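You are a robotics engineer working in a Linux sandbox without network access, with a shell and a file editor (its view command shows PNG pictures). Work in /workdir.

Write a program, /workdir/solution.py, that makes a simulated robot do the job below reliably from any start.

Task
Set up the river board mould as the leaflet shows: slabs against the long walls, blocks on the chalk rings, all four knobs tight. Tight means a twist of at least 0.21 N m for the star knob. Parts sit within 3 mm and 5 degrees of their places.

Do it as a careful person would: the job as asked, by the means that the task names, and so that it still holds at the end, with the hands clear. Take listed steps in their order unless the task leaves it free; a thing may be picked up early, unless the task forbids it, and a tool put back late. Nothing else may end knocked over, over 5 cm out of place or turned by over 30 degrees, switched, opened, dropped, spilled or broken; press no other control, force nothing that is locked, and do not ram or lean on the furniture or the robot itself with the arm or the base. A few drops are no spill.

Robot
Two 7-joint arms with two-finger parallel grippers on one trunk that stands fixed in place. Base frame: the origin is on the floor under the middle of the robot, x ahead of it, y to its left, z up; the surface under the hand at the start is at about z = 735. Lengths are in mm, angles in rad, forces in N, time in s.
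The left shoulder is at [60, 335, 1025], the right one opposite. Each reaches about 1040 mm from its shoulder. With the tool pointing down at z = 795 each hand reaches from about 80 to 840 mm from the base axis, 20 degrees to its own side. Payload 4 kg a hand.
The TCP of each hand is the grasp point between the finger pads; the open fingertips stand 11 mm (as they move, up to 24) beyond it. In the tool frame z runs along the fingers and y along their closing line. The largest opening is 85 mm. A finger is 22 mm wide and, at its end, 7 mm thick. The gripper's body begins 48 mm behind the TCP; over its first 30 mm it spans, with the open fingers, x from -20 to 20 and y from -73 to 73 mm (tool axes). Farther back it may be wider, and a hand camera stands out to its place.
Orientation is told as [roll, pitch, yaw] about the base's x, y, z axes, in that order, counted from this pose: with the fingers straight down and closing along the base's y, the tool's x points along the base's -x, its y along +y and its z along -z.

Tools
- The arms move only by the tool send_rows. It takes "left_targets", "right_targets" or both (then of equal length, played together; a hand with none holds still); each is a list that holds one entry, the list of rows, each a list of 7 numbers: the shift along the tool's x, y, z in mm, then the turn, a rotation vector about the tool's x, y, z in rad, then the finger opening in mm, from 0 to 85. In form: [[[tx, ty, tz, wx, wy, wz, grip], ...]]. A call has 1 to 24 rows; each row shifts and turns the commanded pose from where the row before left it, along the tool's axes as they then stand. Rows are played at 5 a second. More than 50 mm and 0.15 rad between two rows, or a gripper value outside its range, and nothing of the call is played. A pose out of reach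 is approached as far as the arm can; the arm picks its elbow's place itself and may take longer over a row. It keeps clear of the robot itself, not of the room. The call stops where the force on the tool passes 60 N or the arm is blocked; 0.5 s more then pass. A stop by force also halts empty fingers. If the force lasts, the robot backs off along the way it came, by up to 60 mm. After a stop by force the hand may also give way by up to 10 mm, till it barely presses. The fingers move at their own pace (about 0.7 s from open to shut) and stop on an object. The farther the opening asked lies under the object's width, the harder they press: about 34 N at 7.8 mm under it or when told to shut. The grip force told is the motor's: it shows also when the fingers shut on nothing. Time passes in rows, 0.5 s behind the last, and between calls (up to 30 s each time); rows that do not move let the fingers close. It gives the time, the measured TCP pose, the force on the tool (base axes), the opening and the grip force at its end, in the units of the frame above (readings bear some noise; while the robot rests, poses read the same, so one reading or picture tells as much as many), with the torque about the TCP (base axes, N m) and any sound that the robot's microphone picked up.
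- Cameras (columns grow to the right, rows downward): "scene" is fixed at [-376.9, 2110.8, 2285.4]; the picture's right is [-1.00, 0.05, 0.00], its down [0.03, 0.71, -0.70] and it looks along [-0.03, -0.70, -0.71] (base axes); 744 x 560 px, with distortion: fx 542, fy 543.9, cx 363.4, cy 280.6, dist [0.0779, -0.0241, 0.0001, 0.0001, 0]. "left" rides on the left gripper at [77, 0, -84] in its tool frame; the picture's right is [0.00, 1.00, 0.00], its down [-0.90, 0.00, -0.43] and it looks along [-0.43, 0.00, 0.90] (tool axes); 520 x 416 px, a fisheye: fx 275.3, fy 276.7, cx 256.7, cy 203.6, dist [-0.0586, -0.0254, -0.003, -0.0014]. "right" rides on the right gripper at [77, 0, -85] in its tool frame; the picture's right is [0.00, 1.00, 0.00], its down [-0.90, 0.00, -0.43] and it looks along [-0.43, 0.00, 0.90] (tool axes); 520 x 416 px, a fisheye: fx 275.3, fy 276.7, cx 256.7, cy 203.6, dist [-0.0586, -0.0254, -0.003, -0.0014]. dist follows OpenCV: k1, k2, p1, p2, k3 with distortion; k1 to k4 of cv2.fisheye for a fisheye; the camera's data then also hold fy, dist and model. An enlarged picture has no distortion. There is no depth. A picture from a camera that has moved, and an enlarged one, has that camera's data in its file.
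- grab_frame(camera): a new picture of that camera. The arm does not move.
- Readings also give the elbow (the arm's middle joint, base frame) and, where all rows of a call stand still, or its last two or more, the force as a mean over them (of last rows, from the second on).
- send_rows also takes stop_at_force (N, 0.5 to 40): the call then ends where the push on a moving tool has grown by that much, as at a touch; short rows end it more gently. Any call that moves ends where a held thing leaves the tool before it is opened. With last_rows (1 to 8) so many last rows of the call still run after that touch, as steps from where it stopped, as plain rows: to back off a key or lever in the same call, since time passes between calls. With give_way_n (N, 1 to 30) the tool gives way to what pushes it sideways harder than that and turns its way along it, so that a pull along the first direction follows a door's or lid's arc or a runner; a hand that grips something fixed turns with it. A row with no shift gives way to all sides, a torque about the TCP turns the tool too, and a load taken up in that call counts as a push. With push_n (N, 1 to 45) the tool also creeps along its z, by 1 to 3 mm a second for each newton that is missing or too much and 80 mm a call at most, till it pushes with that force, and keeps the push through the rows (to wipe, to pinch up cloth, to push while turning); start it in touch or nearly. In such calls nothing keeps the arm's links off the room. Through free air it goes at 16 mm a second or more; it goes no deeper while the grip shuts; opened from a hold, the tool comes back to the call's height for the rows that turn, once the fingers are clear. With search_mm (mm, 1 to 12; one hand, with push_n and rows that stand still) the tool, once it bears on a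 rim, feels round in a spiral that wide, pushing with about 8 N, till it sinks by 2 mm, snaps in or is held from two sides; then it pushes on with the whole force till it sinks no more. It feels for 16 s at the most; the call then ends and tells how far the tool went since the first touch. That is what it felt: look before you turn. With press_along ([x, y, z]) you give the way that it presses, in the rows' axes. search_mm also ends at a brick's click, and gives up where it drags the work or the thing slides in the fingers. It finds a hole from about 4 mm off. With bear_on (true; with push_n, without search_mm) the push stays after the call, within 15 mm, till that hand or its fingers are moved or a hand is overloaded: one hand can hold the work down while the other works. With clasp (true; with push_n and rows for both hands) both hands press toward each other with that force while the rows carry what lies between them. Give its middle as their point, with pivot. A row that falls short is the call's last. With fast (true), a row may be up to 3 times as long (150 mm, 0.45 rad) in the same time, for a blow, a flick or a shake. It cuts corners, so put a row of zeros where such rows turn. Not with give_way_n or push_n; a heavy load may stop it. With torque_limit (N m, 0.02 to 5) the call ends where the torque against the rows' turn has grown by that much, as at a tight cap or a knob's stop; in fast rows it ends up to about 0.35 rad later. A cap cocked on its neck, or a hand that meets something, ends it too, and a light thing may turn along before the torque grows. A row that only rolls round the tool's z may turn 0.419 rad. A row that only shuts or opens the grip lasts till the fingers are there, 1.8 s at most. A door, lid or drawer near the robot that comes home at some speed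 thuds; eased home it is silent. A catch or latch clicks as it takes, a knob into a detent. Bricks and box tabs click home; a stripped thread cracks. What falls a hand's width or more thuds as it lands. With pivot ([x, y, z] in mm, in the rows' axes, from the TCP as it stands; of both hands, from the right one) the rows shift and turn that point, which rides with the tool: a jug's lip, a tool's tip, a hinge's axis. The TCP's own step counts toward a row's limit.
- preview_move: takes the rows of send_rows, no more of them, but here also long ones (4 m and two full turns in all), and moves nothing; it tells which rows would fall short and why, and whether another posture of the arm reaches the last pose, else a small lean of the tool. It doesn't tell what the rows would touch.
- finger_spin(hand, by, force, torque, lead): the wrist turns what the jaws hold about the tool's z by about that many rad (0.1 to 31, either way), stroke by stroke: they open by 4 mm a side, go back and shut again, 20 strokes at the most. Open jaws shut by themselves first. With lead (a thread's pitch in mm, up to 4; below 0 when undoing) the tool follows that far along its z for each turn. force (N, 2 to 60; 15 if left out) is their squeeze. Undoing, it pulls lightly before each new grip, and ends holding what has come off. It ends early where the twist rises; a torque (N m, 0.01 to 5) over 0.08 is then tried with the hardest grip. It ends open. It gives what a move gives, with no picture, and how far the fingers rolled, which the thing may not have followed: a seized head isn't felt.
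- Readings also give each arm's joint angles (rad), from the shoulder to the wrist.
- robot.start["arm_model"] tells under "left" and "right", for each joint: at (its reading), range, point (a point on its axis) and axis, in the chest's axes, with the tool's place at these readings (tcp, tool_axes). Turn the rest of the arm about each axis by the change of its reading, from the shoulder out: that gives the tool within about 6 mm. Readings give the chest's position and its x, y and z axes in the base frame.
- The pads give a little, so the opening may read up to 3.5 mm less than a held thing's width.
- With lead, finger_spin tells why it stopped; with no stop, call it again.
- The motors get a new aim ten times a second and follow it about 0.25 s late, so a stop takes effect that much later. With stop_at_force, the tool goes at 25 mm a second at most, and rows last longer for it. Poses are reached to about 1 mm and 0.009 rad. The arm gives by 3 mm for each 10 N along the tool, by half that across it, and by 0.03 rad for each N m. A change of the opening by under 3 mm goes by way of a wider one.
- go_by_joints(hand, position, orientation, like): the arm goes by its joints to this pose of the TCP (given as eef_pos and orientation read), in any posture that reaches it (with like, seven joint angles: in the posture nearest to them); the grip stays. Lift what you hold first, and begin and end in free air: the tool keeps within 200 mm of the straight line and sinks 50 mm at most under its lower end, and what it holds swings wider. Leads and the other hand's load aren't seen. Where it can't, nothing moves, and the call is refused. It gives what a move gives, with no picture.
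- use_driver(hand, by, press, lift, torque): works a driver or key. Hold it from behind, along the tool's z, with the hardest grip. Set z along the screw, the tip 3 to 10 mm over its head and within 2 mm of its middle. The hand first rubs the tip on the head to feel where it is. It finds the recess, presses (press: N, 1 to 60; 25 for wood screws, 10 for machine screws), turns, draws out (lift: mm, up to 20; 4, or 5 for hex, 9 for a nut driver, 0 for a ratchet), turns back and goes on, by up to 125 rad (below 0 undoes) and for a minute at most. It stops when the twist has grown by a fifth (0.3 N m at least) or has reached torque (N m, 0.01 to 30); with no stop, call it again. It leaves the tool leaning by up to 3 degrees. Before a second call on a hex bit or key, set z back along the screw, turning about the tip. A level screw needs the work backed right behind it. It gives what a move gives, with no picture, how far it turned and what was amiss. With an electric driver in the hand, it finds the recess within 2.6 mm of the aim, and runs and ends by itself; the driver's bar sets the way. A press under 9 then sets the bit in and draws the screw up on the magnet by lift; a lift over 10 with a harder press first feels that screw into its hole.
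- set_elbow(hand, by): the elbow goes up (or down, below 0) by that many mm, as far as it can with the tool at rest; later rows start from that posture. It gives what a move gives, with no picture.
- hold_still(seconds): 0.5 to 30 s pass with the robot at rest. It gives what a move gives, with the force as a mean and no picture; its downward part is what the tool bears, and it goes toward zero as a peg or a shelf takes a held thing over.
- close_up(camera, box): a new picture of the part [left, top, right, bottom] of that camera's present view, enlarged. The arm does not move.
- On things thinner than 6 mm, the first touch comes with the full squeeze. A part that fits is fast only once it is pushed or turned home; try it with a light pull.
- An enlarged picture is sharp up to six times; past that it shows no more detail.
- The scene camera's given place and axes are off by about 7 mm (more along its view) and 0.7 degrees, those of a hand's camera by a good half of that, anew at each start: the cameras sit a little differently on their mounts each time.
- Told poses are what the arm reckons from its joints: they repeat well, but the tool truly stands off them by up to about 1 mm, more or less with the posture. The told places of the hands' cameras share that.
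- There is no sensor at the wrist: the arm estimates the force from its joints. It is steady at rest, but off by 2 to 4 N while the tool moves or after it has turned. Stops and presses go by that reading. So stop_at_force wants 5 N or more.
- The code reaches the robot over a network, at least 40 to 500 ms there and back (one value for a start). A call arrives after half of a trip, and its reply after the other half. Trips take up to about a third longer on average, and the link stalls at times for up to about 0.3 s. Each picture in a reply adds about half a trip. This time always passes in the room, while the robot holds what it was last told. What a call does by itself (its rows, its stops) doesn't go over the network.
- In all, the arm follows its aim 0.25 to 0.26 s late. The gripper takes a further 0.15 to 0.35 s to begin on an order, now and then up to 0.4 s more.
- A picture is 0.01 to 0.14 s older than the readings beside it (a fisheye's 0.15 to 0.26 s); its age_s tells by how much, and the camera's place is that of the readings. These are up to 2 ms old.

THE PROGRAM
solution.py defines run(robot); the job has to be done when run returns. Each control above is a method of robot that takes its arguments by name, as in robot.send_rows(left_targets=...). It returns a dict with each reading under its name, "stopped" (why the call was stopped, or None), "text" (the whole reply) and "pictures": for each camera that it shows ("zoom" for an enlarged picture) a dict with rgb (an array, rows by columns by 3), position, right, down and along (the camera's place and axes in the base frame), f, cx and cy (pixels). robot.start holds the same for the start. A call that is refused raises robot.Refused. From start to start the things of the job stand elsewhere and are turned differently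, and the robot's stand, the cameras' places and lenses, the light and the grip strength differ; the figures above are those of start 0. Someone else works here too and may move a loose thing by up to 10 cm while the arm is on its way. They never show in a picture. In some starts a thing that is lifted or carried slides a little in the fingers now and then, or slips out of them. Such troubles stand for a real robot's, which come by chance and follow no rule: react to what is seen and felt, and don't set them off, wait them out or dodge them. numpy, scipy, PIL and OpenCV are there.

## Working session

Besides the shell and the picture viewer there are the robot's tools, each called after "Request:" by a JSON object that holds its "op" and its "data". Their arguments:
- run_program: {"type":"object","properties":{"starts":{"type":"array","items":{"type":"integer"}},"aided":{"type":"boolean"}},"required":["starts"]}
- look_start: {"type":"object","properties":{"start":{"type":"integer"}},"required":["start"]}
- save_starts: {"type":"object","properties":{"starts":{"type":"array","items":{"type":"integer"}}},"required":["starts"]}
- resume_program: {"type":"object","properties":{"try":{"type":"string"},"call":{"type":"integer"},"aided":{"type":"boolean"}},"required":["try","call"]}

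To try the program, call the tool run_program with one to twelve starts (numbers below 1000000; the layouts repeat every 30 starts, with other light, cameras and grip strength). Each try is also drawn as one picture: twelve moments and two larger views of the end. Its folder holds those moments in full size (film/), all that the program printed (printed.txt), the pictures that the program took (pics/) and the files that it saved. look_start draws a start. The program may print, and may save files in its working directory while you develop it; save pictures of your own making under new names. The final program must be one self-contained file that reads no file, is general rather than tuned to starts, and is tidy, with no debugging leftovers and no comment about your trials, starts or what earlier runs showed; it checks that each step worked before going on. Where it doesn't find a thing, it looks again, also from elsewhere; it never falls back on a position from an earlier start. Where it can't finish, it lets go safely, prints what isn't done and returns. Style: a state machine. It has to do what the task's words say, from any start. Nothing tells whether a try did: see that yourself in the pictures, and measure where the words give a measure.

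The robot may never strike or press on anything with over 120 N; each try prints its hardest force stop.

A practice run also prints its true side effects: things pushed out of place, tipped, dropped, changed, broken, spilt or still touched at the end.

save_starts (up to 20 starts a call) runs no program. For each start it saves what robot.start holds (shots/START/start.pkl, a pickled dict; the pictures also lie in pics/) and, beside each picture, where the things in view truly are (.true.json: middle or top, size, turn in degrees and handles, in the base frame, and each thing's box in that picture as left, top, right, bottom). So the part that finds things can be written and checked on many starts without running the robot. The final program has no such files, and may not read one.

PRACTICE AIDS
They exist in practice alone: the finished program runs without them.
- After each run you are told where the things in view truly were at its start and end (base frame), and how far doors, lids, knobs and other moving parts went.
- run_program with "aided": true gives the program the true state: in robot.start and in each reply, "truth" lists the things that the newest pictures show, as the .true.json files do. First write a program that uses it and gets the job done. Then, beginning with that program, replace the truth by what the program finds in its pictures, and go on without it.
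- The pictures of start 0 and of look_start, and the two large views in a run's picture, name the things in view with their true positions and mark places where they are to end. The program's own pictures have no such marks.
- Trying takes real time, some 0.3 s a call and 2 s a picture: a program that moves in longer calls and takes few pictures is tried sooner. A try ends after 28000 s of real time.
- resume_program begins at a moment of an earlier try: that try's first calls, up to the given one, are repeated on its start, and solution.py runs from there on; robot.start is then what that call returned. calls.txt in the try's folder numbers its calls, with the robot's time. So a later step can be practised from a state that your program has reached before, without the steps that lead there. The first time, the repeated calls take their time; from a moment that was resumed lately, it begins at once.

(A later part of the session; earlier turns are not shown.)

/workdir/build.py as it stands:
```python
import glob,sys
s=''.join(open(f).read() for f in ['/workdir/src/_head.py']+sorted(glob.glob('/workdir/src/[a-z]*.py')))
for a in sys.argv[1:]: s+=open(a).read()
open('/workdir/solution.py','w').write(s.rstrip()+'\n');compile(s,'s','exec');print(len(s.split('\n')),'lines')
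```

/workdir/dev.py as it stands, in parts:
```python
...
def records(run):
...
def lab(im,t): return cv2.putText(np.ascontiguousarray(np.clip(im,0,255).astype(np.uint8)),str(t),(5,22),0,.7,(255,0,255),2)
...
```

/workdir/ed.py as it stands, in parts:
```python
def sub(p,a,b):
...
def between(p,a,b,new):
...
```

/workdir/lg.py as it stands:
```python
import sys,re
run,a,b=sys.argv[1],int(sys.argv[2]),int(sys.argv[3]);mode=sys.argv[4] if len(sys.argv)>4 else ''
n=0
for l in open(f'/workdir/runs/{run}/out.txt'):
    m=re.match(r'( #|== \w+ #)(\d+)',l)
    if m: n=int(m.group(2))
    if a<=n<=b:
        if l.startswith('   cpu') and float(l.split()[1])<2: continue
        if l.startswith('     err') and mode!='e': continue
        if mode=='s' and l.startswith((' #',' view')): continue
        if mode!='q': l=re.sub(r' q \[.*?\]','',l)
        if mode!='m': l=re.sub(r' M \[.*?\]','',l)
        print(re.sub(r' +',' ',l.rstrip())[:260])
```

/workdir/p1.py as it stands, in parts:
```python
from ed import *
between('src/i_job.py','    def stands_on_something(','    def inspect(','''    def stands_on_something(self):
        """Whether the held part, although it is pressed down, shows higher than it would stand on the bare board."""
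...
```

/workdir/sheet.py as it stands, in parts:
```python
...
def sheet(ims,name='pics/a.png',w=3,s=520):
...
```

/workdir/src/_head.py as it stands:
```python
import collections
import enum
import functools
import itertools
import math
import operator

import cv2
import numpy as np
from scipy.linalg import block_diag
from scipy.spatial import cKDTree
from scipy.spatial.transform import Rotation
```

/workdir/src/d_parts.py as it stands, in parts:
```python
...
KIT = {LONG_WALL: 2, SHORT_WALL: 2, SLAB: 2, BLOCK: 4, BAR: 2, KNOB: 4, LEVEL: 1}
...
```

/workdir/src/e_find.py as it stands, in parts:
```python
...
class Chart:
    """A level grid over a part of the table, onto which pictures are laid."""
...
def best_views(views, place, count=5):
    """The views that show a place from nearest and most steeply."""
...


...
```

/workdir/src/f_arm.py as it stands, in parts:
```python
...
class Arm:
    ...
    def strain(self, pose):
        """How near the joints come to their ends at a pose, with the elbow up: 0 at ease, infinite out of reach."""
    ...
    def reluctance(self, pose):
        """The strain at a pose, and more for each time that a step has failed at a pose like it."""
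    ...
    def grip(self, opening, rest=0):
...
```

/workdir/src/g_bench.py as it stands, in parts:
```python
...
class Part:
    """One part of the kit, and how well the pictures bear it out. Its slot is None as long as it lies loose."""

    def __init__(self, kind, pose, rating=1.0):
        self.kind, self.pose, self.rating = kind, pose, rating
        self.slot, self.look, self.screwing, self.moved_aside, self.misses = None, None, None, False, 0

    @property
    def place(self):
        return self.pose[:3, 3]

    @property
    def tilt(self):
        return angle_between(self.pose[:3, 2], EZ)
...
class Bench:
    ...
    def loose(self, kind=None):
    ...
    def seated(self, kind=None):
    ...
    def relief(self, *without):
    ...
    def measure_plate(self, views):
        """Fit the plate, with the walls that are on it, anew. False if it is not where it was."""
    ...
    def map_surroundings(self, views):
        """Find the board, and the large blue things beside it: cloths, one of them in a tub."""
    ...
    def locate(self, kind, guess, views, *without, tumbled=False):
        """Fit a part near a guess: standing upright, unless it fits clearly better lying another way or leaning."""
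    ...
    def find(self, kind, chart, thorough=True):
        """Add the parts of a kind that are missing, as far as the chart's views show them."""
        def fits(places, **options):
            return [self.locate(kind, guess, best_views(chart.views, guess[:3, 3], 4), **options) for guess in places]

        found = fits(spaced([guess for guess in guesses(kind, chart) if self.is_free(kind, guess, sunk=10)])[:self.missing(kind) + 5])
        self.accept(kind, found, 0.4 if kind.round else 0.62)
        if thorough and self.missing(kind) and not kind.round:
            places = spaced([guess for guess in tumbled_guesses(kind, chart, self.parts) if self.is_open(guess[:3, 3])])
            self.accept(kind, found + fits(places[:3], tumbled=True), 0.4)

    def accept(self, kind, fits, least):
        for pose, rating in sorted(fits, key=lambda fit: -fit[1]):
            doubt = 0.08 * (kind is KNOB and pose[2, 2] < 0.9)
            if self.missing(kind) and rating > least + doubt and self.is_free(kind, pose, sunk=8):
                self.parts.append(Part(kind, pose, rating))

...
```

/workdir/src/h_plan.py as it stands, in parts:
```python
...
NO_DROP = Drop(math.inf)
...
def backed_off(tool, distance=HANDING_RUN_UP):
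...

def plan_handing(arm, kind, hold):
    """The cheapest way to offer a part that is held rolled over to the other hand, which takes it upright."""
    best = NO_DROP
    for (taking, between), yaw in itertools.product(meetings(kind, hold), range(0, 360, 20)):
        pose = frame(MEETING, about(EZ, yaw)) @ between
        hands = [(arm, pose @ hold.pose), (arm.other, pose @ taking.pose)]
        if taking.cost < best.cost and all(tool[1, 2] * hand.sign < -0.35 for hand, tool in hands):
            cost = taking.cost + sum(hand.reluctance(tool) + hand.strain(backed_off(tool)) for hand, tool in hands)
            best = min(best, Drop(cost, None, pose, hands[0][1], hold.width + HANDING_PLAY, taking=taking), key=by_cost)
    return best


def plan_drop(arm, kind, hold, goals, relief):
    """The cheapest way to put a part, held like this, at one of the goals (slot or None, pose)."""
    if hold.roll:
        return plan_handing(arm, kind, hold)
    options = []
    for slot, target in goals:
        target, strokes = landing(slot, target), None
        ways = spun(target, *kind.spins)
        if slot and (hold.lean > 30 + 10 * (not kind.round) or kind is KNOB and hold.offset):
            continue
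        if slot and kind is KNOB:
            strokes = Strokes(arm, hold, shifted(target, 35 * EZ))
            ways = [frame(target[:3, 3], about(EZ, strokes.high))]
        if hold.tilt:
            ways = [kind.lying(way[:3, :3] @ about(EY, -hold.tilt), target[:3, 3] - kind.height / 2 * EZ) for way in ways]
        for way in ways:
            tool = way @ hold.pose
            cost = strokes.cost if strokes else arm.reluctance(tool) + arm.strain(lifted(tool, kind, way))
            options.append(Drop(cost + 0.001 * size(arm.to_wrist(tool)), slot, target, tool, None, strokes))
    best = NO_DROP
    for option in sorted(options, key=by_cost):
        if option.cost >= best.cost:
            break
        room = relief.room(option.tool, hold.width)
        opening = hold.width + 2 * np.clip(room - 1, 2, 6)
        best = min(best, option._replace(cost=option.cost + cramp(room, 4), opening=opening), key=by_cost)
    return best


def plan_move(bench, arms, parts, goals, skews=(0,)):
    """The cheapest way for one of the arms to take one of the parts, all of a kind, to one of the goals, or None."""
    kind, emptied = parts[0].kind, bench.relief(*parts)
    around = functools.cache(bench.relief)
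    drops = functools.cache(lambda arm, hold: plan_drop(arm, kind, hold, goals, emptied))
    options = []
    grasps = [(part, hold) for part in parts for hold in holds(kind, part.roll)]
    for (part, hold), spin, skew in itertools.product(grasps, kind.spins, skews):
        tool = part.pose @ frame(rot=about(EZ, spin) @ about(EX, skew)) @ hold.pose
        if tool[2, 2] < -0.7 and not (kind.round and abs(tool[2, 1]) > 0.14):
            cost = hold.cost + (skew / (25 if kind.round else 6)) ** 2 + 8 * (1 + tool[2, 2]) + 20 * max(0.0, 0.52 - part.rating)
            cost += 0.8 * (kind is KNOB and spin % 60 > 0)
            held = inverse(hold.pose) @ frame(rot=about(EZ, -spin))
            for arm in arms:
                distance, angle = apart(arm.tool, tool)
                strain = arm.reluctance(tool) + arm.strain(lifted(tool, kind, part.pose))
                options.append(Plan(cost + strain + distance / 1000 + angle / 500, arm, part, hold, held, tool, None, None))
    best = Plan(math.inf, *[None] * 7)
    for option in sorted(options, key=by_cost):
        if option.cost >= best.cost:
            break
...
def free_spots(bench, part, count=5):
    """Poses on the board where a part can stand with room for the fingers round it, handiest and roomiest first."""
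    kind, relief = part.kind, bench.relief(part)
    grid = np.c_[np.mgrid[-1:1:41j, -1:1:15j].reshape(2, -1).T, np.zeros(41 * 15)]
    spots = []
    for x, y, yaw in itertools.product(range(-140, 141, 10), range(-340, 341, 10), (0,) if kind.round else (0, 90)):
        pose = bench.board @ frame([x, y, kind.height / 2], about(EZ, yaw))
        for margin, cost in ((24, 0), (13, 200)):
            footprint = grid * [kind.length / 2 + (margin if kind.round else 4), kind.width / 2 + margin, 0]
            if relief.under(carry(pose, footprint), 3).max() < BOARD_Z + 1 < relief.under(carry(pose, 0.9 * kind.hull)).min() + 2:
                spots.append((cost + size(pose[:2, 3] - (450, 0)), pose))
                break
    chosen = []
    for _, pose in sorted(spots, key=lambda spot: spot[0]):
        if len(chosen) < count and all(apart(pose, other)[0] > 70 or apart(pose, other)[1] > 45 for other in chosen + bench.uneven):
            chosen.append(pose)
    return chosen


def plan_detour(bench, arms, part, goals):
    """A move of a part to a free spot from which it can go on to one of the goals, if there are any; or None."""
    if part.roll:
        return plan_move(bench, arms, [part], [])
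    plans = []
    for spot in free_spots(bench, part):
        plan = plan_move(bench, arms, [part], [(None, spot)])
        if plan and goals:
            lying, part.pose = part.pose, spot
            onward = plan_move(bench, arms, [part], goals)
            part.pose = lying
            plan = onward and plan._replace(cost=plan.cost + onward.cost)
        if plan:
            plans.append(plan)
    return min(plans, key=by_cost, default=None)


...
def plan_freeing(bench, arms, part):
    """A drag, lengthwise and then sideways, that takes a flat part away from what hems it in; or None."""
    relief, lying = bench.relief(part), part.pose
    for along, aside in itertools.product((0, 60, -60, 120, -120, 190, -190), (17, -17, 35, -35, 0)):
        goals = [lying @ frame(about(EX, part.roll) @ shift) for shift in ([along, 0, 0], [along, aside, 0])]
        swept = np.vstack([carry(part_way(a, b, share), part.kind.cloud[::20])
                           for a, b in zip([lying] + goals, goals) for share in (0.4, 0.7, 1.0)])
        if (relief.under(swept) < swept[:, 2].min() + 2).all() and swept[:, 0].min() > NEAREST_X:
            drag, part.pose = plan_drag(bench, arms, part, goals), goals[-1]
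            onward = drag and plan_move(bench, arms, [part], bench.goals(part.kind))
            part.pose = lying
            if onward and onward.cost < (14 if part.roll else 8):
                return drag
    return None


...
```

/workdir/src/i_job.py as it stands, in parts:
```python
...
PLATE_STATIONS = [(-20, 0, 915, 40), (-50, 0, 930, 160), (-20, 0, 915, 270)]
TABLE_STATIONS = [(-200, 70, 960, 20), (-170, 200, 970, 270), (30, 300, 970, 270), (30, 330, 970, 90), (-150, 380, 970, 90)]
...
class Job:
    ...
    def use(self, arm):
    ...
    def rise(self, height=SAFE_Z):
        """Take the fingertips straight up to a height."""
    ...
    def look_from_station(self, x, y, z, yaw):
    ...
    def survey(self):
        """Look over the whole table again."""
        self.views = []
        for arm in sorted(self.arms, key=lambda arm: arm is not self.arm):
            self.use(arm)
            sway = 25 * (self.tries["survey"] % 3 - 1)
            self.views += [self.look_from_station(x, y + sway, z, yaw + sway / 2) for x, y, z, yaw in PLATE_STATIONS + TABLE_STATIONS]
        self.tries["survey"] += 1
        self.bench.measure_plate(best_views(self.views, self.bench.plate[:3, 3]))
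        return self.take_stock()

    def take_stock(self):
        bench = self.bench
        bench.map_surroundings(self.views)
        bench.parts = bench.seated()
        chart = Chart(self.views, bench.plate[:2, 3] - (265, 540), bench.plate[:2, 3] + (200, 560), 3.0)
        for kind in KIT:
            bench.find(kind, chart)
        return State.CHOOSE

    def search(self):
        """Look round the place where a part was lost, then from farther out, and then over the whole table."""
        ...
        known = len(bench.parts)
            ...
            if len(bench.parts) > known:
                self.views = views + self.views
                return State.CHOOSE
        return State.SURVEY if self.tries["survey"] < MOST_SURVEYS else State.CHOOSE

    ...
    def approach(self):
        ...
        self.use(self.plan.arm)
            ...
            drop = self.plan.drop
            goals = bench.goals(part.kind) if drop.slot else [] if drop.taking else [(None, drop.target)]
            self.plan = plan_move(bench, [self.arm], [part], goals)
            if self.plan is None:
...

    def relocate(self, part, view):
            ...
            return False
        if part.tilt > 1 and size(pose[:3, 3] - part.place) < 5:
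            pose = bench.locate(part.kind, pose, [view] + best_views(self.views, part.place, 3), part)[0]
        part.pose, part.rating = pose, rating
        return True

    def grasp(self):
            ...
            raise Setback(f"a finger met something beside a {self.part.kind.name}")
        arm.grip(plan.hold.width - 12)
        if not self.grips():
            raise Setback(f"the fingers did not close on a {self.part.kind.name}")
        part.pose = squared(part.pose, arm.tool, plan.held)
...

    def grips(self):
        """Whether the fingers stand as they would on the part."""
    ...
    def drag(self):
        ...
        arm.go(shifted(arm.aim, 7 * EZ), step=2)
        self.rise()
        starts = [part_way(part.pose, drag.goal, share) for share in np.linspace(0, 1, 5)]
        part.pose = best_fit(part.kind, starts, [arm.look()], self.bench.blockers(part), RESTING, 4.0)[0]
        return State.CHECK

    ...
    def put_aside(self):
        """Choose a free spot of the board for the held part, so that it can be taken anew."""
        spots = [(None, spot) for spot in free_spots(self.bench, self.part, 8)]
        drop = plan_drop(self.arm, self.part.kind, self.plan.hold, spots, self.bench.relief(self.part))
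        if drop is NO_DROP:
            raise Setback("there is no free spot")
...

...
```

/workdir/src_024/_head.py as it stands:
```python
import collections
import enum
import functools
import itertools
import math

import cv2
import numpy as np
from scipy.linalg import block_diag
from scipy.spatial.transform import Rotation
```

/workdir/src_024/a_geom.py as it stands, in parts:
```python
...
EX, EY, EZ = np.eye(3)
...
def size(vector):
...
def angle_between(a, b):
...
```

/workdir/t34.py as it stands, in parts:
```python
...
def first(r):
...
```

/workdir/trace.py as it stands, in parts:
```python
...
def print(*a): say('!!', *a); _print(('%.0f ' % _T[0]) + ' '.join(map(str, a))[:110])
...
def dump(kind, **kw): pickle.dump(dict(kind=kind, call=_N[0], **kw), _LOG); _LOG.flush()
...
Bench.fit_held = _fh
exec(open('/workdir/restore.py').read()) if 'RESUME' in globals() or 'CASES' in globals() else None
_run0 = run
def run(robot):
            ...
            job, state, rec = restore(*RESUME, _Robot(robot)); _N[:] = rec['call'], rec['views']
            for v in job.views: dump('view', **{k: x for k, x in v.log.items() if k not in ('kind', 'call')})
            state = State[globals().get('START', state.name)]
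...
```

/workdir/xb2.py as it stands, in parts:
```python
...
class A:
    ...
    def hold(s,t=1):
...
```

View /workdir/pics/a.png

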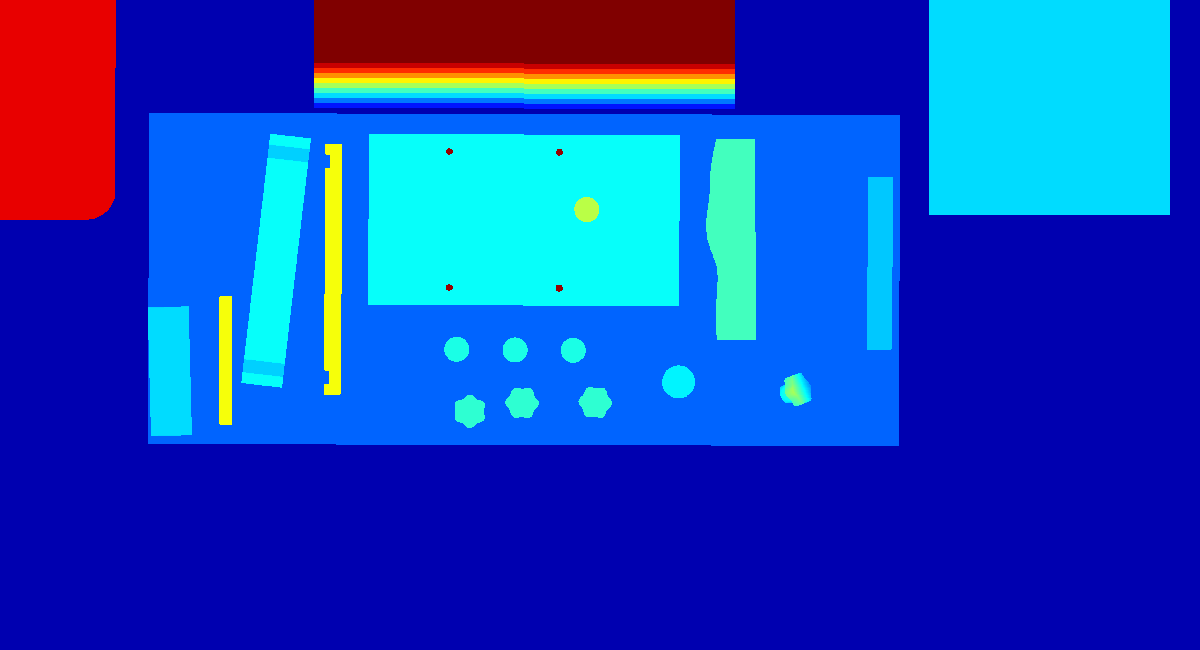

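```bash
cd /workdir && python lg.py 031_start16 836 948 | grep -v "^ view" | cut -c1-190 | head -120
```

```text
 #836 2053.2 sweep<forces_fingers_apart l [652.3, -0.9, 855.2] [0.003, 0.002, -1.653] F [-1.6, 1.5, 1.2] gap 29.3 31.6
 #837 2055.2 sweep<forces_fingers_apart l [652.3, -0.8, 855.2] [0.004, 0.003, -1.784] F [1.5, 1.1, 1.6] gap 27.6 19.5
 #838 2056.4 sweep<forces_fingers_apart l [652.3, -1.1, 855.2] [0.005, 0.007, -1.915] F [3.2, 0.4, -0.1] gap 28.3 20.3
 #839 2058.4 sweep<forces_fingers_apart l [652.0, -1.9, 855.2] [0.006, 0.005, -2.061] F [0.5, -4.8, 0.2] gap 30.0 35.7
 #840 2059.8 grip<let_go_of_knob l [652.2, -1.4, 855.0] [0.003, 0.005, -2.07] F [1.3, 2.1, -2.5] gap 40.9 0.1
 #841 2061.7 go<rise l [652.4, -1.7, 892.0] [0.005, 0.005, -2.07] F [0.8, -0.9, 0.5] gap 40.9 0.0
 knob [68. 55. 60.] yaw -105.2 up [ -0.02 -0.04 100. ] r0.88 far left knob | plate [585.59 -57.18 769.01] yaw 0.7 up [ 0 turned 2238 h -0.8
== CHECK_KNOB #841 t 2062
 knob [67.95 54.91 60.55] yaw 10.5 up [ -0.01 0.01 100. ] r0.88 far left knob | plate [585.99 -56.9 769.01] yaw 0.6 up [ 0 turned 2238 h 0.6
== CHOOSE #843 t 2062
 plan knob [ 375.97 -324.2 763. ] yaw 172.9 up [ -0. 0. -100.] r0.59 right cost 38.6 hold [ 8.88 0. -18.38] lean 150 roll 0 open 32/48/44 None
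== APPROACH #843 t 2062
 #844 2070.0 go<travel l [481.9, 471.4, 1000.5] [0.002, 0.0, 1.569] F [2.9, -0.6, 0.0] gap 40.9 0.1
 #845 2071.2 go<travel l [481.9, 471.0, 1000.1] [0.002, 0.0, 1.569] F [2.6, -0.6, 0.4] gap 40.9 0.0
 #846 2076.0 go<travel r [380.5, -317.0, 835.9] [-0.002, -0.525, -2.215] F [0.1, -1.5, -1.3] gap 48.5 0.0
 plan knob [ 377.24 -324.85 763. ] yaw -130.1 up [ 0. 0. -100.] r0.59 right cost 35.6 hold [ 8.88 0. -18.38] lean 150 roll 0 open 32/48/44 None
 cpu 13.0
== GRASP #847 t 2076
 #848 2090.2 go<settle r [382.7, -317.7, 836.0] [-0.002, -0.525, -2.266] F [-0.4, 0.7, -1.2] gap 48.5 0.1
 #849 2093.3 grasp<<module> r [382.8, -318.7, 781.0] [-0.002, -0.525, -2.273] F [1.3, 1.4, -0.8] gap 48.5 0.1
 #850 2095.4 grip<grasp r [382.9, -318.6, 781.1] [-0.002, -0.525, -2.273] F [0.6, -0.8, 0.2] gap 27.6 28.8
 #851 2097.2 go<grasp r [382.5, -317.9, 811.3] [-0.002, -0.525, -2.273] F [-0.3, -1.2, 0.3] gap 27.6 28.9
 knob [-211.46 -265.83 -6.17] yaw -130.9 up [ -0.11 0.15 -100. ] r0.59 None | plate [585.99 -56.9 769.01] yaw 0.6 up [ 0
== CARRY #851 t 2097
 #852 2102.9 go<travel r [427.4, -40.6, 886.9] [0.0, 0.81, 2.6] F [-0.4, -3.4, -1.8] gap 27.6 28.8
 #853 2105.9 go<travel r [435.8, 8.2, 886.2] [-0.002, 1.049, 2.351] F [-1.2, -5.2, -1.4] gap 27.6 28.6
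 knob [-211.46 -265.83 -6.17] yaw -130.9 up [ -0.11 0.15 -100. ] r0.59 None | plate [585.99 -56.9 769.01] yaw 0.6 up [ 0
== SET_DOWN #853 t 2106
 #854 2111.4 sink<set_down r [435.9, 8.5, 782.3] [-0.001, 1.049, 2.353] F [1.3, 1.1, 2.2] gap 27.6 29.0
 #855 2112.8 sink<set_down r [435.8, 8.4, 776.3] [-0.003, 1.054, 2.349] F [0.8, 1.5, 3.5] gap 27.6 28.6
 #856 2114.1 press<set_down r [435.9, 8.6, 776.1] [-0.007, 1.061, 2.344] F [0.0, -0.3, 9.9] gap 27.6 29.1
 knob [-136.34 54.09 -2.23] yaw 58.5 up [ 69.76 -71.65 -0.01] r0.59 None | plate [585.99 -56.9 769.01] yaw 0.6 up [ 0
== RELEASE #856 t 2114
 #857 2115.9 grip<release r [435.6, 8.4, 776.2] [-0.005, 1.063, 2.344] F [1.0, -0.2, -3.9] gap 44.8 0.0
 #858 2118.4 go<rise r [437.7, 7.5, 864.1] [0.004, 1.045, 2.361] F [-0.4, 1.9, -3.6] gap 44.8 0.0
 knob [-136.34 54.09 -2.23] yaw 58.5 up [ 69.76 -71.65 -0.01] r0.59 None | plate [585.99 -56.9 769.01] yaw 0.6 up [ 0
== CHECK #858 t 2118
 knob [-140.47 48.82 -2.23] yaw 129.4 up [77.26 63.49 0.04] r0.55 None | plate [585.99 -56.9 769.01] yaw 0.6 up [ 0
 cpu 3.7
== CHOOSE #859 t 2118
 plan knob [444.99 -9.62 766.79] yaw 130.0 up [76.57 64.32 0. ] r0.55 right cost 12.8 hold [17.76 0. 3. ] lean 90 roll 0 open 32/48/44 None
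 cpu 3.1
== APPROACH #859 t 2118
 #860 2131.2 go<travel r [447.3, -7.9, 852.7] [0.0, 0.003, -2.445] F [0.3, 3.0, 0.6] gap 48.8 0.1
 #861 2132.6 go<travel r [447.2, -7.4, 832.9] [0.0, 0.002, -2.445] F [2.7, 2.9, -1.6] gap 48.8 0.1
 plan knob [444.17 -10.71 762.99] yaw 112.9 up [ 0. 0. 100.] r0.71 right cost 0.6 hold [ 0. 0. 20.76] lean 0 roll 0 open 32/48/38 None
 cpu 6.5
== GRASP #862 t 2133
 #863 2140.7 go<settle r [444.3, -10.7, 833.6] [0.002, 0.004, -2.215] F [1.8, 2.8, -2.5] gap 48.8 0.1
 #864 2143.6 grasp<<module> r [443.4, -10.5, 783.7] [0.002, 0.004, -2.216] F [-0.7, -1.2, 0.7] gap 48.8 0.0
 #865 2145.2 grip<grasp r [443.6, -10.6, 783.8] [0.002, 0.004, -2.216] F [0.3, -0.6, 0.9] gap 20.7 0.1
!! GRASP: the fingers did not close on a knob
 knob [-141.3 47.73 -6.03] yaw 112.3 up [ -0.02 -0.04 100. ] r0.71 None | plate [585.99 -56.9 769.01] yaw 0.6 up [ 0
== RECOVER #865 t 2145
 #866 2146.1 grip<recover r [443.6, -10.6, 783.8] [0.002, 0.004, -2.216] F [-1.1, -0.7, 0.6] gap 20.7 0.1
 #867 2149.0 go<rise r [444.1, -10.4, 894.0] [0.002, 0.004, -2.216] F [-0.1, 0.4, -1.0] gap 20.7 0.2
 knob [-141.3 47.73 -6.03] yaw 112.3 up [ -0.02 -0.04 100. ] r0.71 None | plate [585.99 -56.9 769.01] yaw 0.6 up [ 0
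== CHOOSE #867 t 2149
 plan knob [444.17 -10.71 762.99] yaw 112.9 up [ 0. 0. 100.] r0.71 right cost 2.2 hold [ 0. 0. 20.76] lean 0 roll 0 open 32/48/44 far right knob
== APPROACH #867 t 2149
 #868 2154.1 go<travel r [443.8, -10.2, 833.9] [0.0, -0.003, 3.016] F [-0.6, 1.1, -0.1] gap 48.8 0.0
 knob [-140.87 49.9 -2.23] yaw 53.5 up [ 80.39 -59.48 -0. ] r0.64 None | plate [585.99 -56.9 769.01] yaw 0.6 up [ 0
 cpu 3.8
== CHOOSE #869 t 2154
 plan knob [444.58 -8.53 766.8 ] yaw 54.1 up [ 81.03 -58.6 0. ] r0.64 right cost 12.5 hold [17.76 0. 3. ] lean 90 roll 0 open 32/48/44 None
 cpu 3.2
== APPROACH #869 t 2154
 #870 2164.8 go<travel r [447.3, -10.8, 834.0] [0.0, -0.002, 2.519] F [0.1, 0.6, 1.2] gap 48.8 0.2
 #872 2175.4 go<travel r [443.3, -7.7, 833.8] [0.003, 0.0, 3.056] F [-0.5, 0.1, -2.1] gap 48.8 0.0
 #874 2186.6 go<travel r [438.7, 1.4, 836.0] [-0.002, 0.646, 2.555] F [-0.4, -1.5, -1.6] gap 48.8 0.0
 plan knob [444.73 -8.4 766.8 ] yaw 54.1 up [ 80.98 -58.67 -0. ] r0.59 right cost 10.4 hold [17.76 0. 3. ] lean 90 roll 0 open 32/48/44 None
 cpu 18.2
== CHOOSE #875 t 2187
 plan knob [444.73 -8.4 766.8 ] yaw 54.1 up [ 80.98 -58.67 -0. ] r0.59 right cost 12.6 hold [17.76 0. 3. ] lean 90 roll 0 open 32/48/44 None
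 cpu 2.7
== APPROACH #875 t 2187
 #876 2197.7 go<travel r [447.5, -10.3, 833.1] [-0.002, 0.002, 2.511] F [1.0, 0.0, 0.5] gap 48.8 0.0
 #878 2209.6 go<travel r [443.5, -7.9, 834.0] [0.001, 0.002, 3.035] F [0.1, 0.2, -1.2] gap 48.8 0.1
 #880 2220.3 go<travel r [435.1, -4.5, 874.3] [0.0, -0.387, -0.731] F [-2.4, 1.0, -1.5] gap 48.8 0.0
 #881 2223.0 go<travel r [433.7, -4.3, 836.3] [-0.002, -0.471, -0.183] F [-2.1, 3.2, -1.3] gap 48.8 0.0
 plan knob [443.38 -8.13 762.99] yaw 69.3 up [ 0. 0. 100.] r0.61 right cost 0.9 hold [ 0. 0. 20.76] lean 0 roll 0 open 32/48/38 None
 cpu 21.9
== CHOOSE #882 t 2223
 plan knob [443.38 -8.13 762.99] yaw 69.3 up [ 0. 0. 100.] r0.61 right cost 2.4 hold [ 0. 0. 20.76] lean 0 roll 0 open 32/48/44 far right knob
== APPROACH #882 t 2223
 #883 2238.2 go<travel r [442.6, -7.4, 871.9] [0.0, -0.058, -2.672] F [0.4, 0.6, -0.2] gap 48.8 0.1
 #884 2240.6 go<travel r [443.8, -8.3, 834.0] [-0.002, 0.0, -2.976] F [0.9, 0.4, 0.5] gap 48.8 0.0
 knob [-144.18 47.28 -6.03] yaw -155.7 up [ 0.02 0.04 -100. ] r0.55 None | plate [585.99 -56.9 769.01] yaw 0.6 up [ 0
 cpu 6.2
== CHOOSE #885 t 2241
 plan knob [441.3 -11.19 762.99] yaw -155.0 up [ 0. 0. -100.] r0.55 right cost 37.9 hold [ 8.88 0. -18.38] lean 150 roll 0 open 32/48/44 None
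 cpu 2.7
== APPROACH #885 t 2241
 #886 2255.3 go<travel r [433.8, -5.8, 874.0] [-0.003, -0.527, -0.605] F [-0.9, 2.0, -0.6] gap 48.8 0.2
 #887 2257.1 go<travel r [434.0, -6.0, 836.3] [-0.003, -0.525, -0.605] F [-2.5, -0.4, -0.3] gap 48.8 0.1
 #889 2266.0 go<travel r [442.1, -2.0, 835.8] [0.002, -0.524, -0.993] F [-1.0, -1.3, 0.1] gap 48.8 0.1
 #891 2278.4 go<travel r [445.0, -8.4, 833.4] [0.0, 0.002, -0.3] F [-1.9, 0.3, -0.3] gap 48.8 0.0
 plan knob [444.61 -7.34 766.07] yaw -0.5 up [ 57.04 -61.48 54.46] r0.67 right cost 8.3 hold [20.38 0. 13.41] lean 60 roll 0 open 32/48/44 None
 cpu 15.8
== CHOOSE #892 t 2278
 plan knob [444.61 -7.34 766.07] yaw -0.5 up [ 57.04 -61.48 54.46] r0.67 right cost 10.6 hold [20.38 0. 13.41] lean 60 roll 0 open 32/48/44 None
 cpu 3.7
== APPROACH #892 t 2278
 #893 2287.2 raise_elbow<travel r [444.9, -8.1, 833.8] [0.0, 0.002, -0.3] F [-1.4, 0.7, -1.0] gap 48.8 0.0 right hand out of reach, approached as far as the arm can: row 1
 #894 2292.8 go<travel r [444.8, -8.1, 871.8] [0.0, 0.04, 3.086] F [-1.3, 0.8, 0.6] gap 48.8 0.0
 #895 2295.7 go<travel r [445.1, -8.4, 834.0] [0.002, 0.052, 2.318] F [-0.9, 0.3, 0.9] gap 48.8 0.0
 #897 2307.9 go<travel r [444.9, -8.0, 833.1] [0.0, 0.002, 2.889] F [0.3, 2.8, 0.8] gap 48.8 0.0
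 #899 2315.9 go<travel r [447.5, -10.3, 833.3] [0.002, 0.005, 2.506] F [0.5, 0.6, 0.8] gap 48.8 0.0
 plan knob [443.6 -8.04 762.99] yaw 111.5 up [ 0. 0. 100.] r0.66 right cost 0.6 hold [ 0. 0. 20.76] lean 0 roll 0 open 32/48/38 None
 cpu 21.0
== CHOOSE #900 t 2316
 plan knob [443.6 -8.04 762.99] yaw 111.5 up [ 0. 0. 100.] r0.66 right cost 2.1 hold [ 0. 0. 20.76] lean 0 roll 0 open 32/48/44 far right knob
== APPROACH #900 t 2316
 #901 2328.1 go<travel r [443.4, -8.4, 833.6] [0.0, 0.002, 2.99] F [-1.7, -0.1, 0.6] gap 48.8 0.1
 knob [-140.87 49.77 -2.23] yaw 53.3 up [ 80.17 -59.77 -0. ] r0.65 None | plate [585.99 -56.9 769.01] yaw 0.6 up [ 0
 cpu 3.5
== CHOOSE #902 t 2328
 plan knob [444.59 -8.66 766.8 ] yaw 53.9 up [ 80.82 -58.89 0. ] r0.65 right cost 12.5 hold [17.76 0. 3. ] lean 90 roll 0 open 32/48/44 None
 cpu 3.5
== APPROACH #902 t 2328
```

```bash
cd /workdir && cat > t41.py <<'E'
from dev import *
R=[l for l in records('031_start16') if l['kind']=='view' and 845<l['call']<948]
print([(l['number'],l['call']) for l in R])
sheet([lab(l['cam']['rgb'],l['call']) for l in R[:18]],w=6,s=260)
E
python t41.py
```

```text
[(229, 847), (230, 859), (231, 862), (232, 869), (233, 871), (234, 873), (235, 875), (236, 877), (237, 879), (238, 882), (239, 885), (240, 888), (241, 890), (242, 892), (243, 896), (244, 898), (245, 900), (246, 902), (247, 904), (248, 906), (249, 908), (250, 910), (251, 912), (252, 914), (253, 916), (254, 918), (255, 921), (256, 924), (257, 927), (258, 939), (259, 943), (260, 945)]
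```

View /workdir/pics/a.png

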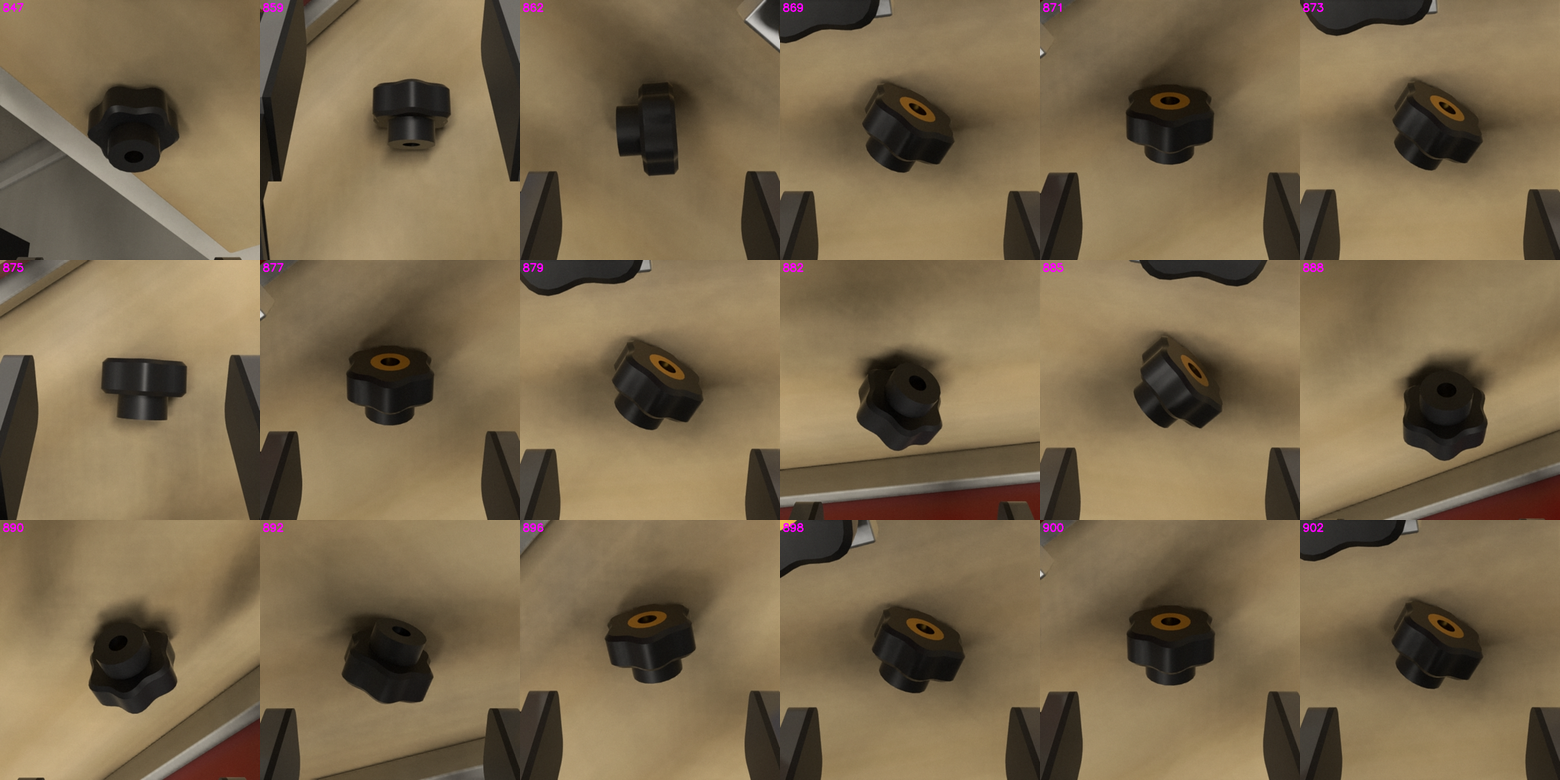

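```bash
cd /workdir && cp -r src src_032 && cat > e1.py <<'E'
from ed import *
g='src/g_bench.py';h='src/h_plan.py';j='src/i_job.py'
sub(g,'''    """One part of the kit, and how well the pictures bear it out. Its slot is None as long as it lies loose."""

    def __init__(self, kind, pose, rating=1.0):
        self.kind, self.pose, self.rating = kind, pose, rating
''','''    """One part of the kit, pictures of it as it lies, and how well they bear it out. A loose part has no slot."""

    def __init__(self, kind, pose, rating=1.0, views=()):
        self.kind, self.pose, self.rating, self.views = kind, pose, rating, list(views)
''')
sub(g,'''        self.accept(kind, found, 0.4 if kind.round else 0.62)''','''        self.accept(kind, found, 0.4 if kind.round else 0.62, chart.views)''')
sub(g,'''fits(places[:3], tumbled=True), 0.4)''','''fits(places[:3], tumbled=True), 0.4, chart.views)''')
sub(g,'''    def accept(self, kind, fits, least):''','''    def accept(self, kind, fits, least, views):''')
sub(g,'''Part(kind, pose, rating))''','''Part(kind, pose, rating, best_views(views, pose[:3, 3], 3)))''')
sub(j,'''        if part.tilt > 1 and size(pose[:3, 3] - part.place) < 5:
            pose = bench.locate(part.kind, pose, [view] + best_views(self.views, part.place, 3), part)[0]
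''','''        part.views = [view] + (part.views[:3] if size(pose[:3, 3] - part.place) < 7 else [])
        if max(part.tilt, angle_between(pose[:3, 2], EZ)) > 1 and len(part.views) > 1:
            pose = bench.locate(part.kind, pose, part.views, part)[0]
''')
sub(j,'''        arm.grip(plan.hold.width - 12)
        if not self.grips():''','''        arm.grip(plan.hold.width - 12)
        part.views = []
        if not self.grips():''')
sub(j,'''        self.rise()
        starts = [part_way''','''        self.rise()
        part.views = []
        starts = [part_way''')
sub(j,'''                self.views = views + self.views
''','')
sub(j,'''            goals = bench.goals(part.kind) if drop.slot else [] if drop.taking else [(None, drop.target)]
''','''            goals = bench.goals(part.kind) if drop.slot else [(None, drop.target)]
''')
sub(j,'''        spots = [(None, spot) for spot in free_spots(self.bench, self.part, 8)]
        drop = plan_drop(self.arm, self.part.kind, self.plan.hold, spots, self.bench.relief(self.part))
''','''        spots = free_spots(self.bench, self.part, 8)
        drop = plan_drop(self.arm, self.part.kind, self.plan.hold, spots, self.bench.relief(self.part))
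''')
sub(h,'''def plan_handing(arm, kind, hold):
    """The cheapest way to offer a part that is held rolled over to the other hand, which takes it upright."""
    best = NO_DROP
''','''def plan_handing(arm, kind, hold, onward):
    """The cheapest way to offer a part that is held rolled over to the other hand, which can then set it down upright."""
    best = NO_DROP
''')
sub(h,'''            cost = taking.cost + sum(hand.reluctance(tool) + hand.strain(backed_off(tool)) for hand, tool in hands)
''','''            cost = taking.cost + onward(arm.other, taking).cost
            cost += sum(hand.reluctance(tool) + hand.strain(backed_off(tool)) for hand, tool in hands)
''')
sub(h,'''    if hold.roll:
        return plan_handing(arm, kind, hold)
    options = []
''','''    options = []
''')
sub(h,'''    """The cheapest way for one of the arms to take one of the parts, all of a kind, to one of the goals, or None."""
    kind, emptied = parts[0].kind, bench.relief(*parts)
    around = functools.cache(bench.relief)
    drops = functools.cache(lambda arm, hold: plan_drop(arm, kind, hold, goals, emptied))
    options = []
''','''    """The cheapest way for one of the arms to take one of the parts, all of a kind, to one of the goals, or None.

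    A part that has rolled over goes by way of the other hand to a free spot instead.
    """
    kind, emptied, around = parts[0].kind, bench.relief(*parts), functools.cache(bench.relief)
    goals, options = free_spots(bench, parts[0], 8) if parts[0].roll else goals, []

    @functools.cache
    def drops(arm, hold):
        return plan_handing(arm, kind, hold, drops) if hold.roll else plan_drop(arm, kind, hold, goals, emptied)

''')
sub(h,'''    """Poses on the board where a part can stand with room for the fingers round it, handiest and roomiest first."""''',
'''    """Goals on the board where a part can stand with room for the fingers round it, handiest and roomiest first."""''')
sub(h,'''        for margin, cost in ((24, 0), (13, 200)):''','''        for margin, cost in ((24, 0), (13, 200), (7, 600)):''')
sub(h,'''            chosen.append(pose)
    return chosen
''','''            chosen.append(pose)
    return [(None, pose) for pose in chosen]
''')
sub(h,'''    for spot in free_spots(bench, part):
        plan = plan_move(bench, arms, [part], [(None, spot)])
        if plan and goals:
            lying, part.pose = part.pose, spot
''','''    for spot in free_spots(bench, part):
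        plan = plan_move(bench, arms, [part], [spot])
        if plan and goals:
            lying, part.pose = part.pose, plan.drop.target
''')
E
python e1.py; grep -n "self.views" src/i_job.py; grep -n "def best_views" -A12 src/*.py
```

```text
21:        self.views = [View(robot.start["pictures"][arm.side], arm) for arm in self.arms]
89:        plate = None if self.tries["plate"] else spot_plate(self.views)
92:            self.views = []
95:                self.views += [self.look_from(np.array([x, 120 * arm.sign, 1020]), yaw * arm.sign)
97:            plate = spot_plate(self.views)
105:        bench, self.views = self.bench, []
117:            self.views += wide + [self.look_from_station(*station) for station in TABLE_STATIONS]
122:        self.views = []
126:            self.views += [self.look_from_station(x, y + sway, z, yaw + sway / 2) for x, y, z, yaw in PLATE_STATIONS + TABLE_STATIONS]
128:        self.bench.measure_plate(best_views(self.views, self.bench.plate[:3, 3]))
133:        bench.map_surroundings(self.views)
135:        chart = Chart(self.views, bench.plate[:2, 3] - (265, 540), bench.plate[:2, 3] + (200, 560), 3.0)
src/e_find.py:114:def best_views(views, place, count=5):
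src/e_find.py-115-    """The views that show a place from nearest and most steeply."""
src/e_find.py-116-    showing = [view for view in views if view.shows(view.pixels(place[None]))[0]]
src/e_find.py-117-    return sorted(showing, key=lambda view: size(view.eye - place) ** 2 / (view.eye[2] - place[2]))[:count]
src/e_find.py-118-
src/e_find.py-119-
src/e_find.py-120-def colour_match(kind, pose, views, blockers=()):
src/e_find.py-121-    """The share of a part's upper side that has its colour in the views."""
src/e_find.py-122-    points = carry(pose, kind.cloud[::len(kind.cloud) // 150] * 0.75)
src/e_find.py-123-    shares = []
src/e_find.py-124-    for view in views:
src/e_find.py-125-        pixels = view.pixels(points)
src/e_find.py-126-        clear = view.shows(pixels) & ~hidden_by(blockers, view.eye, points)
```

```bash
cd /workdir && cat > e1.py <<'E'
from ed import *
g='src/g_bench.py';h='src/h_plan.py';j='src/i_job.py'
sub(j,'''            goals = bench.goals(part.kind) if drop.slot else [(None, drop.target)]
''','''            goals = bench.goals(part.kind) if drop.slot else [] if drop.taking else [(None, drop.target)]
''')
sub(h,'(14 if part.roll else 8)','(16 if part.roll else 8)')
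sub(j,'''        bench, self.views = self.bench, []
''','''        bench, views = self.bench, []
''')
sub(j,'''            self.views += wide + [self.look_from_station(*station) for station in TABLE_STATIONS]
        return self.take_stock()''','''            views += wide + [self.look_from_station(*station) for station in TABLE_STATIONS]
        return self.take_stock(views)''')
between(j,'''        """Look over the whole table again."""''','''        for kind in KIT:
            bench.find(kind, chart)''','''        """Look over the whole table again."""
        views, sway = [], 25 * (self.tries["survey"] % 3 - 1)
        for arm in sorted(self.arms, key=lambda arm: arm is not self.arm):
            self.use(arm)
            views += [self.look_from_station(x, y + sway, z, yaw + sway / 2) for x, y, z, yaw in PLATE_STATIONS + TABLE_STATIONS]
        self.tries["survey"] += 1
        self.bench.measure_plate(best_views(views, self.bench.plate[:3, 3]))
        return self.take_stock(views)

    def take_stock(self, views):
        bench = self.bench
        bench.map_surroundings(views)
        bench.parts = bench.seated()
        chart = Chart(views, bench.plate[:2, 3] - (265, 540), bench.plate[:2, 3] + (200, 560), 3.0)
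''')
r='restore.py'
sub(r,'''    job.views = [rebuild(V[p[1]], arms[p[2]]) for p in job.views]
''','''    import functools
    mk = functools.cache(lambda p: rebuild(V[p[1]], arms[p[2]]))
    job.views = [mk(p) for p in job.views if p[1] in V]
    for q in set((job.bench.parts if job.bench else [])+([job.part] if job.part else [])):
        q.views = [mk(p) for p in q.views if p[1] in V] if hasattr(q, 'views') else best_views(job.views, q.place, 3)
''')
sub('trace.py','''            for v in job.views: dump(''','''            for v in {*job.views, *(v for q in job.bench.parts for v in q.views)}: dump(''')
E
cat ed.py; python e1.py; sed -n 118,142p src/i_job.py
cat > t42.py <<'E'
from dev import *
import time
for run in ('032_start15','029_start145'):
    R=records(run)
    for l in R:
        if l['kind']=='job' and l['state']=='APPROACH':
            job,st,rec=restore(run,l['call'],state='APPROACH',R=R)
            if job.part.roll:
                t=time.time();P=plan_move(job.bench,job.arms,[job.part],[])
                print(run,l['call'],job.part.kind.name,'old %.1f'%job.plan.cost,P and ('%.1f'%P.cost,P.arm.side,P.hold.offset,P.hold.lean,P.drop.taking.offset,P.drop.taking.lean),len(free_spots(job.bench,job.part,8)),'%.1fs'%(time.time()-t))
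E
python t42.py
```

```text
def sub(p,a,b):
    p='/workdir/'+p;s=open(p).read();assert s.count(a)==1,(p,a[:60],s.count(a));open(p,'w').write(s.replace(a,b))
def between(p,a,b,new):
    p='/workdir/'+p;s=open(p).read();assert s.count(a)==1,(p,a[:60],s.count(a));i=s.index(a);j=s.index(b,i+1) if b else len(s);open(p,'w').write(s[:i]+new+s[j:])
        return self.take_stock(views)

    def survey(self):
        """Look over the whole table again."""
        views, sway = [], 25 * (self.tries["survey"] % 3 - 1)
        for arm in sorted(self.arms, key=lambda arm: arm is not self.arm):
            self.use(arm)
            views += [self.look_from_station(x, y + sway, z, yaw + sway / 2) for x, y, z, yaw in PLATE_STATIONS + TABLE_STATIONS]
        self.tries["survey"] += 1
        self.bench.measure_plate(best_views(views, self.bench.plate[:3, 3]))
        return self.take_stock(views)

    def take_stock(self, views):
        bench = self.bench
        bench.map_surroundings(views)
        bench.parts = bench.seated()
        chart = Chart(views, bench.plate[:2, 3] - (265, 540), bench.plate[:2, 3] + (200, 560), 3.0)
        for kind in KIT:
            bench.find(kind, chart)
        return State.CHOOSE

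    def search(self):
        """Look round the place where a part was lost, then from farther out, and then over the whole table."""
        bench, kind, place, views = self.bench, self.part.kind, self.part.place, []
        known = len(bench.parts)
032_start15 241 slab old 8.2 ('8.9', 'right', np.float64(29.999999999999993), 20, np.float64(-30.000000000000004), 40) 1 7.6s
029_start145 116 long wall old 2.6 ('3.1', 'right', np.float64(-75.0), 0, np.float64(14.999999999999986), 0) 5 18.1s
029_start145 162 long wall old 2.1 ('2.5', 'right', np.float64(-30.000000000000004), 0, np.float64(45.0), 0) 6 12.6s
```

```bash
cd /workdir && python build.py trace.py && python -m pyflakes solution.py 2>&1 | head
```

```text
2411 lines
python3.13: No module named pyflakes
```

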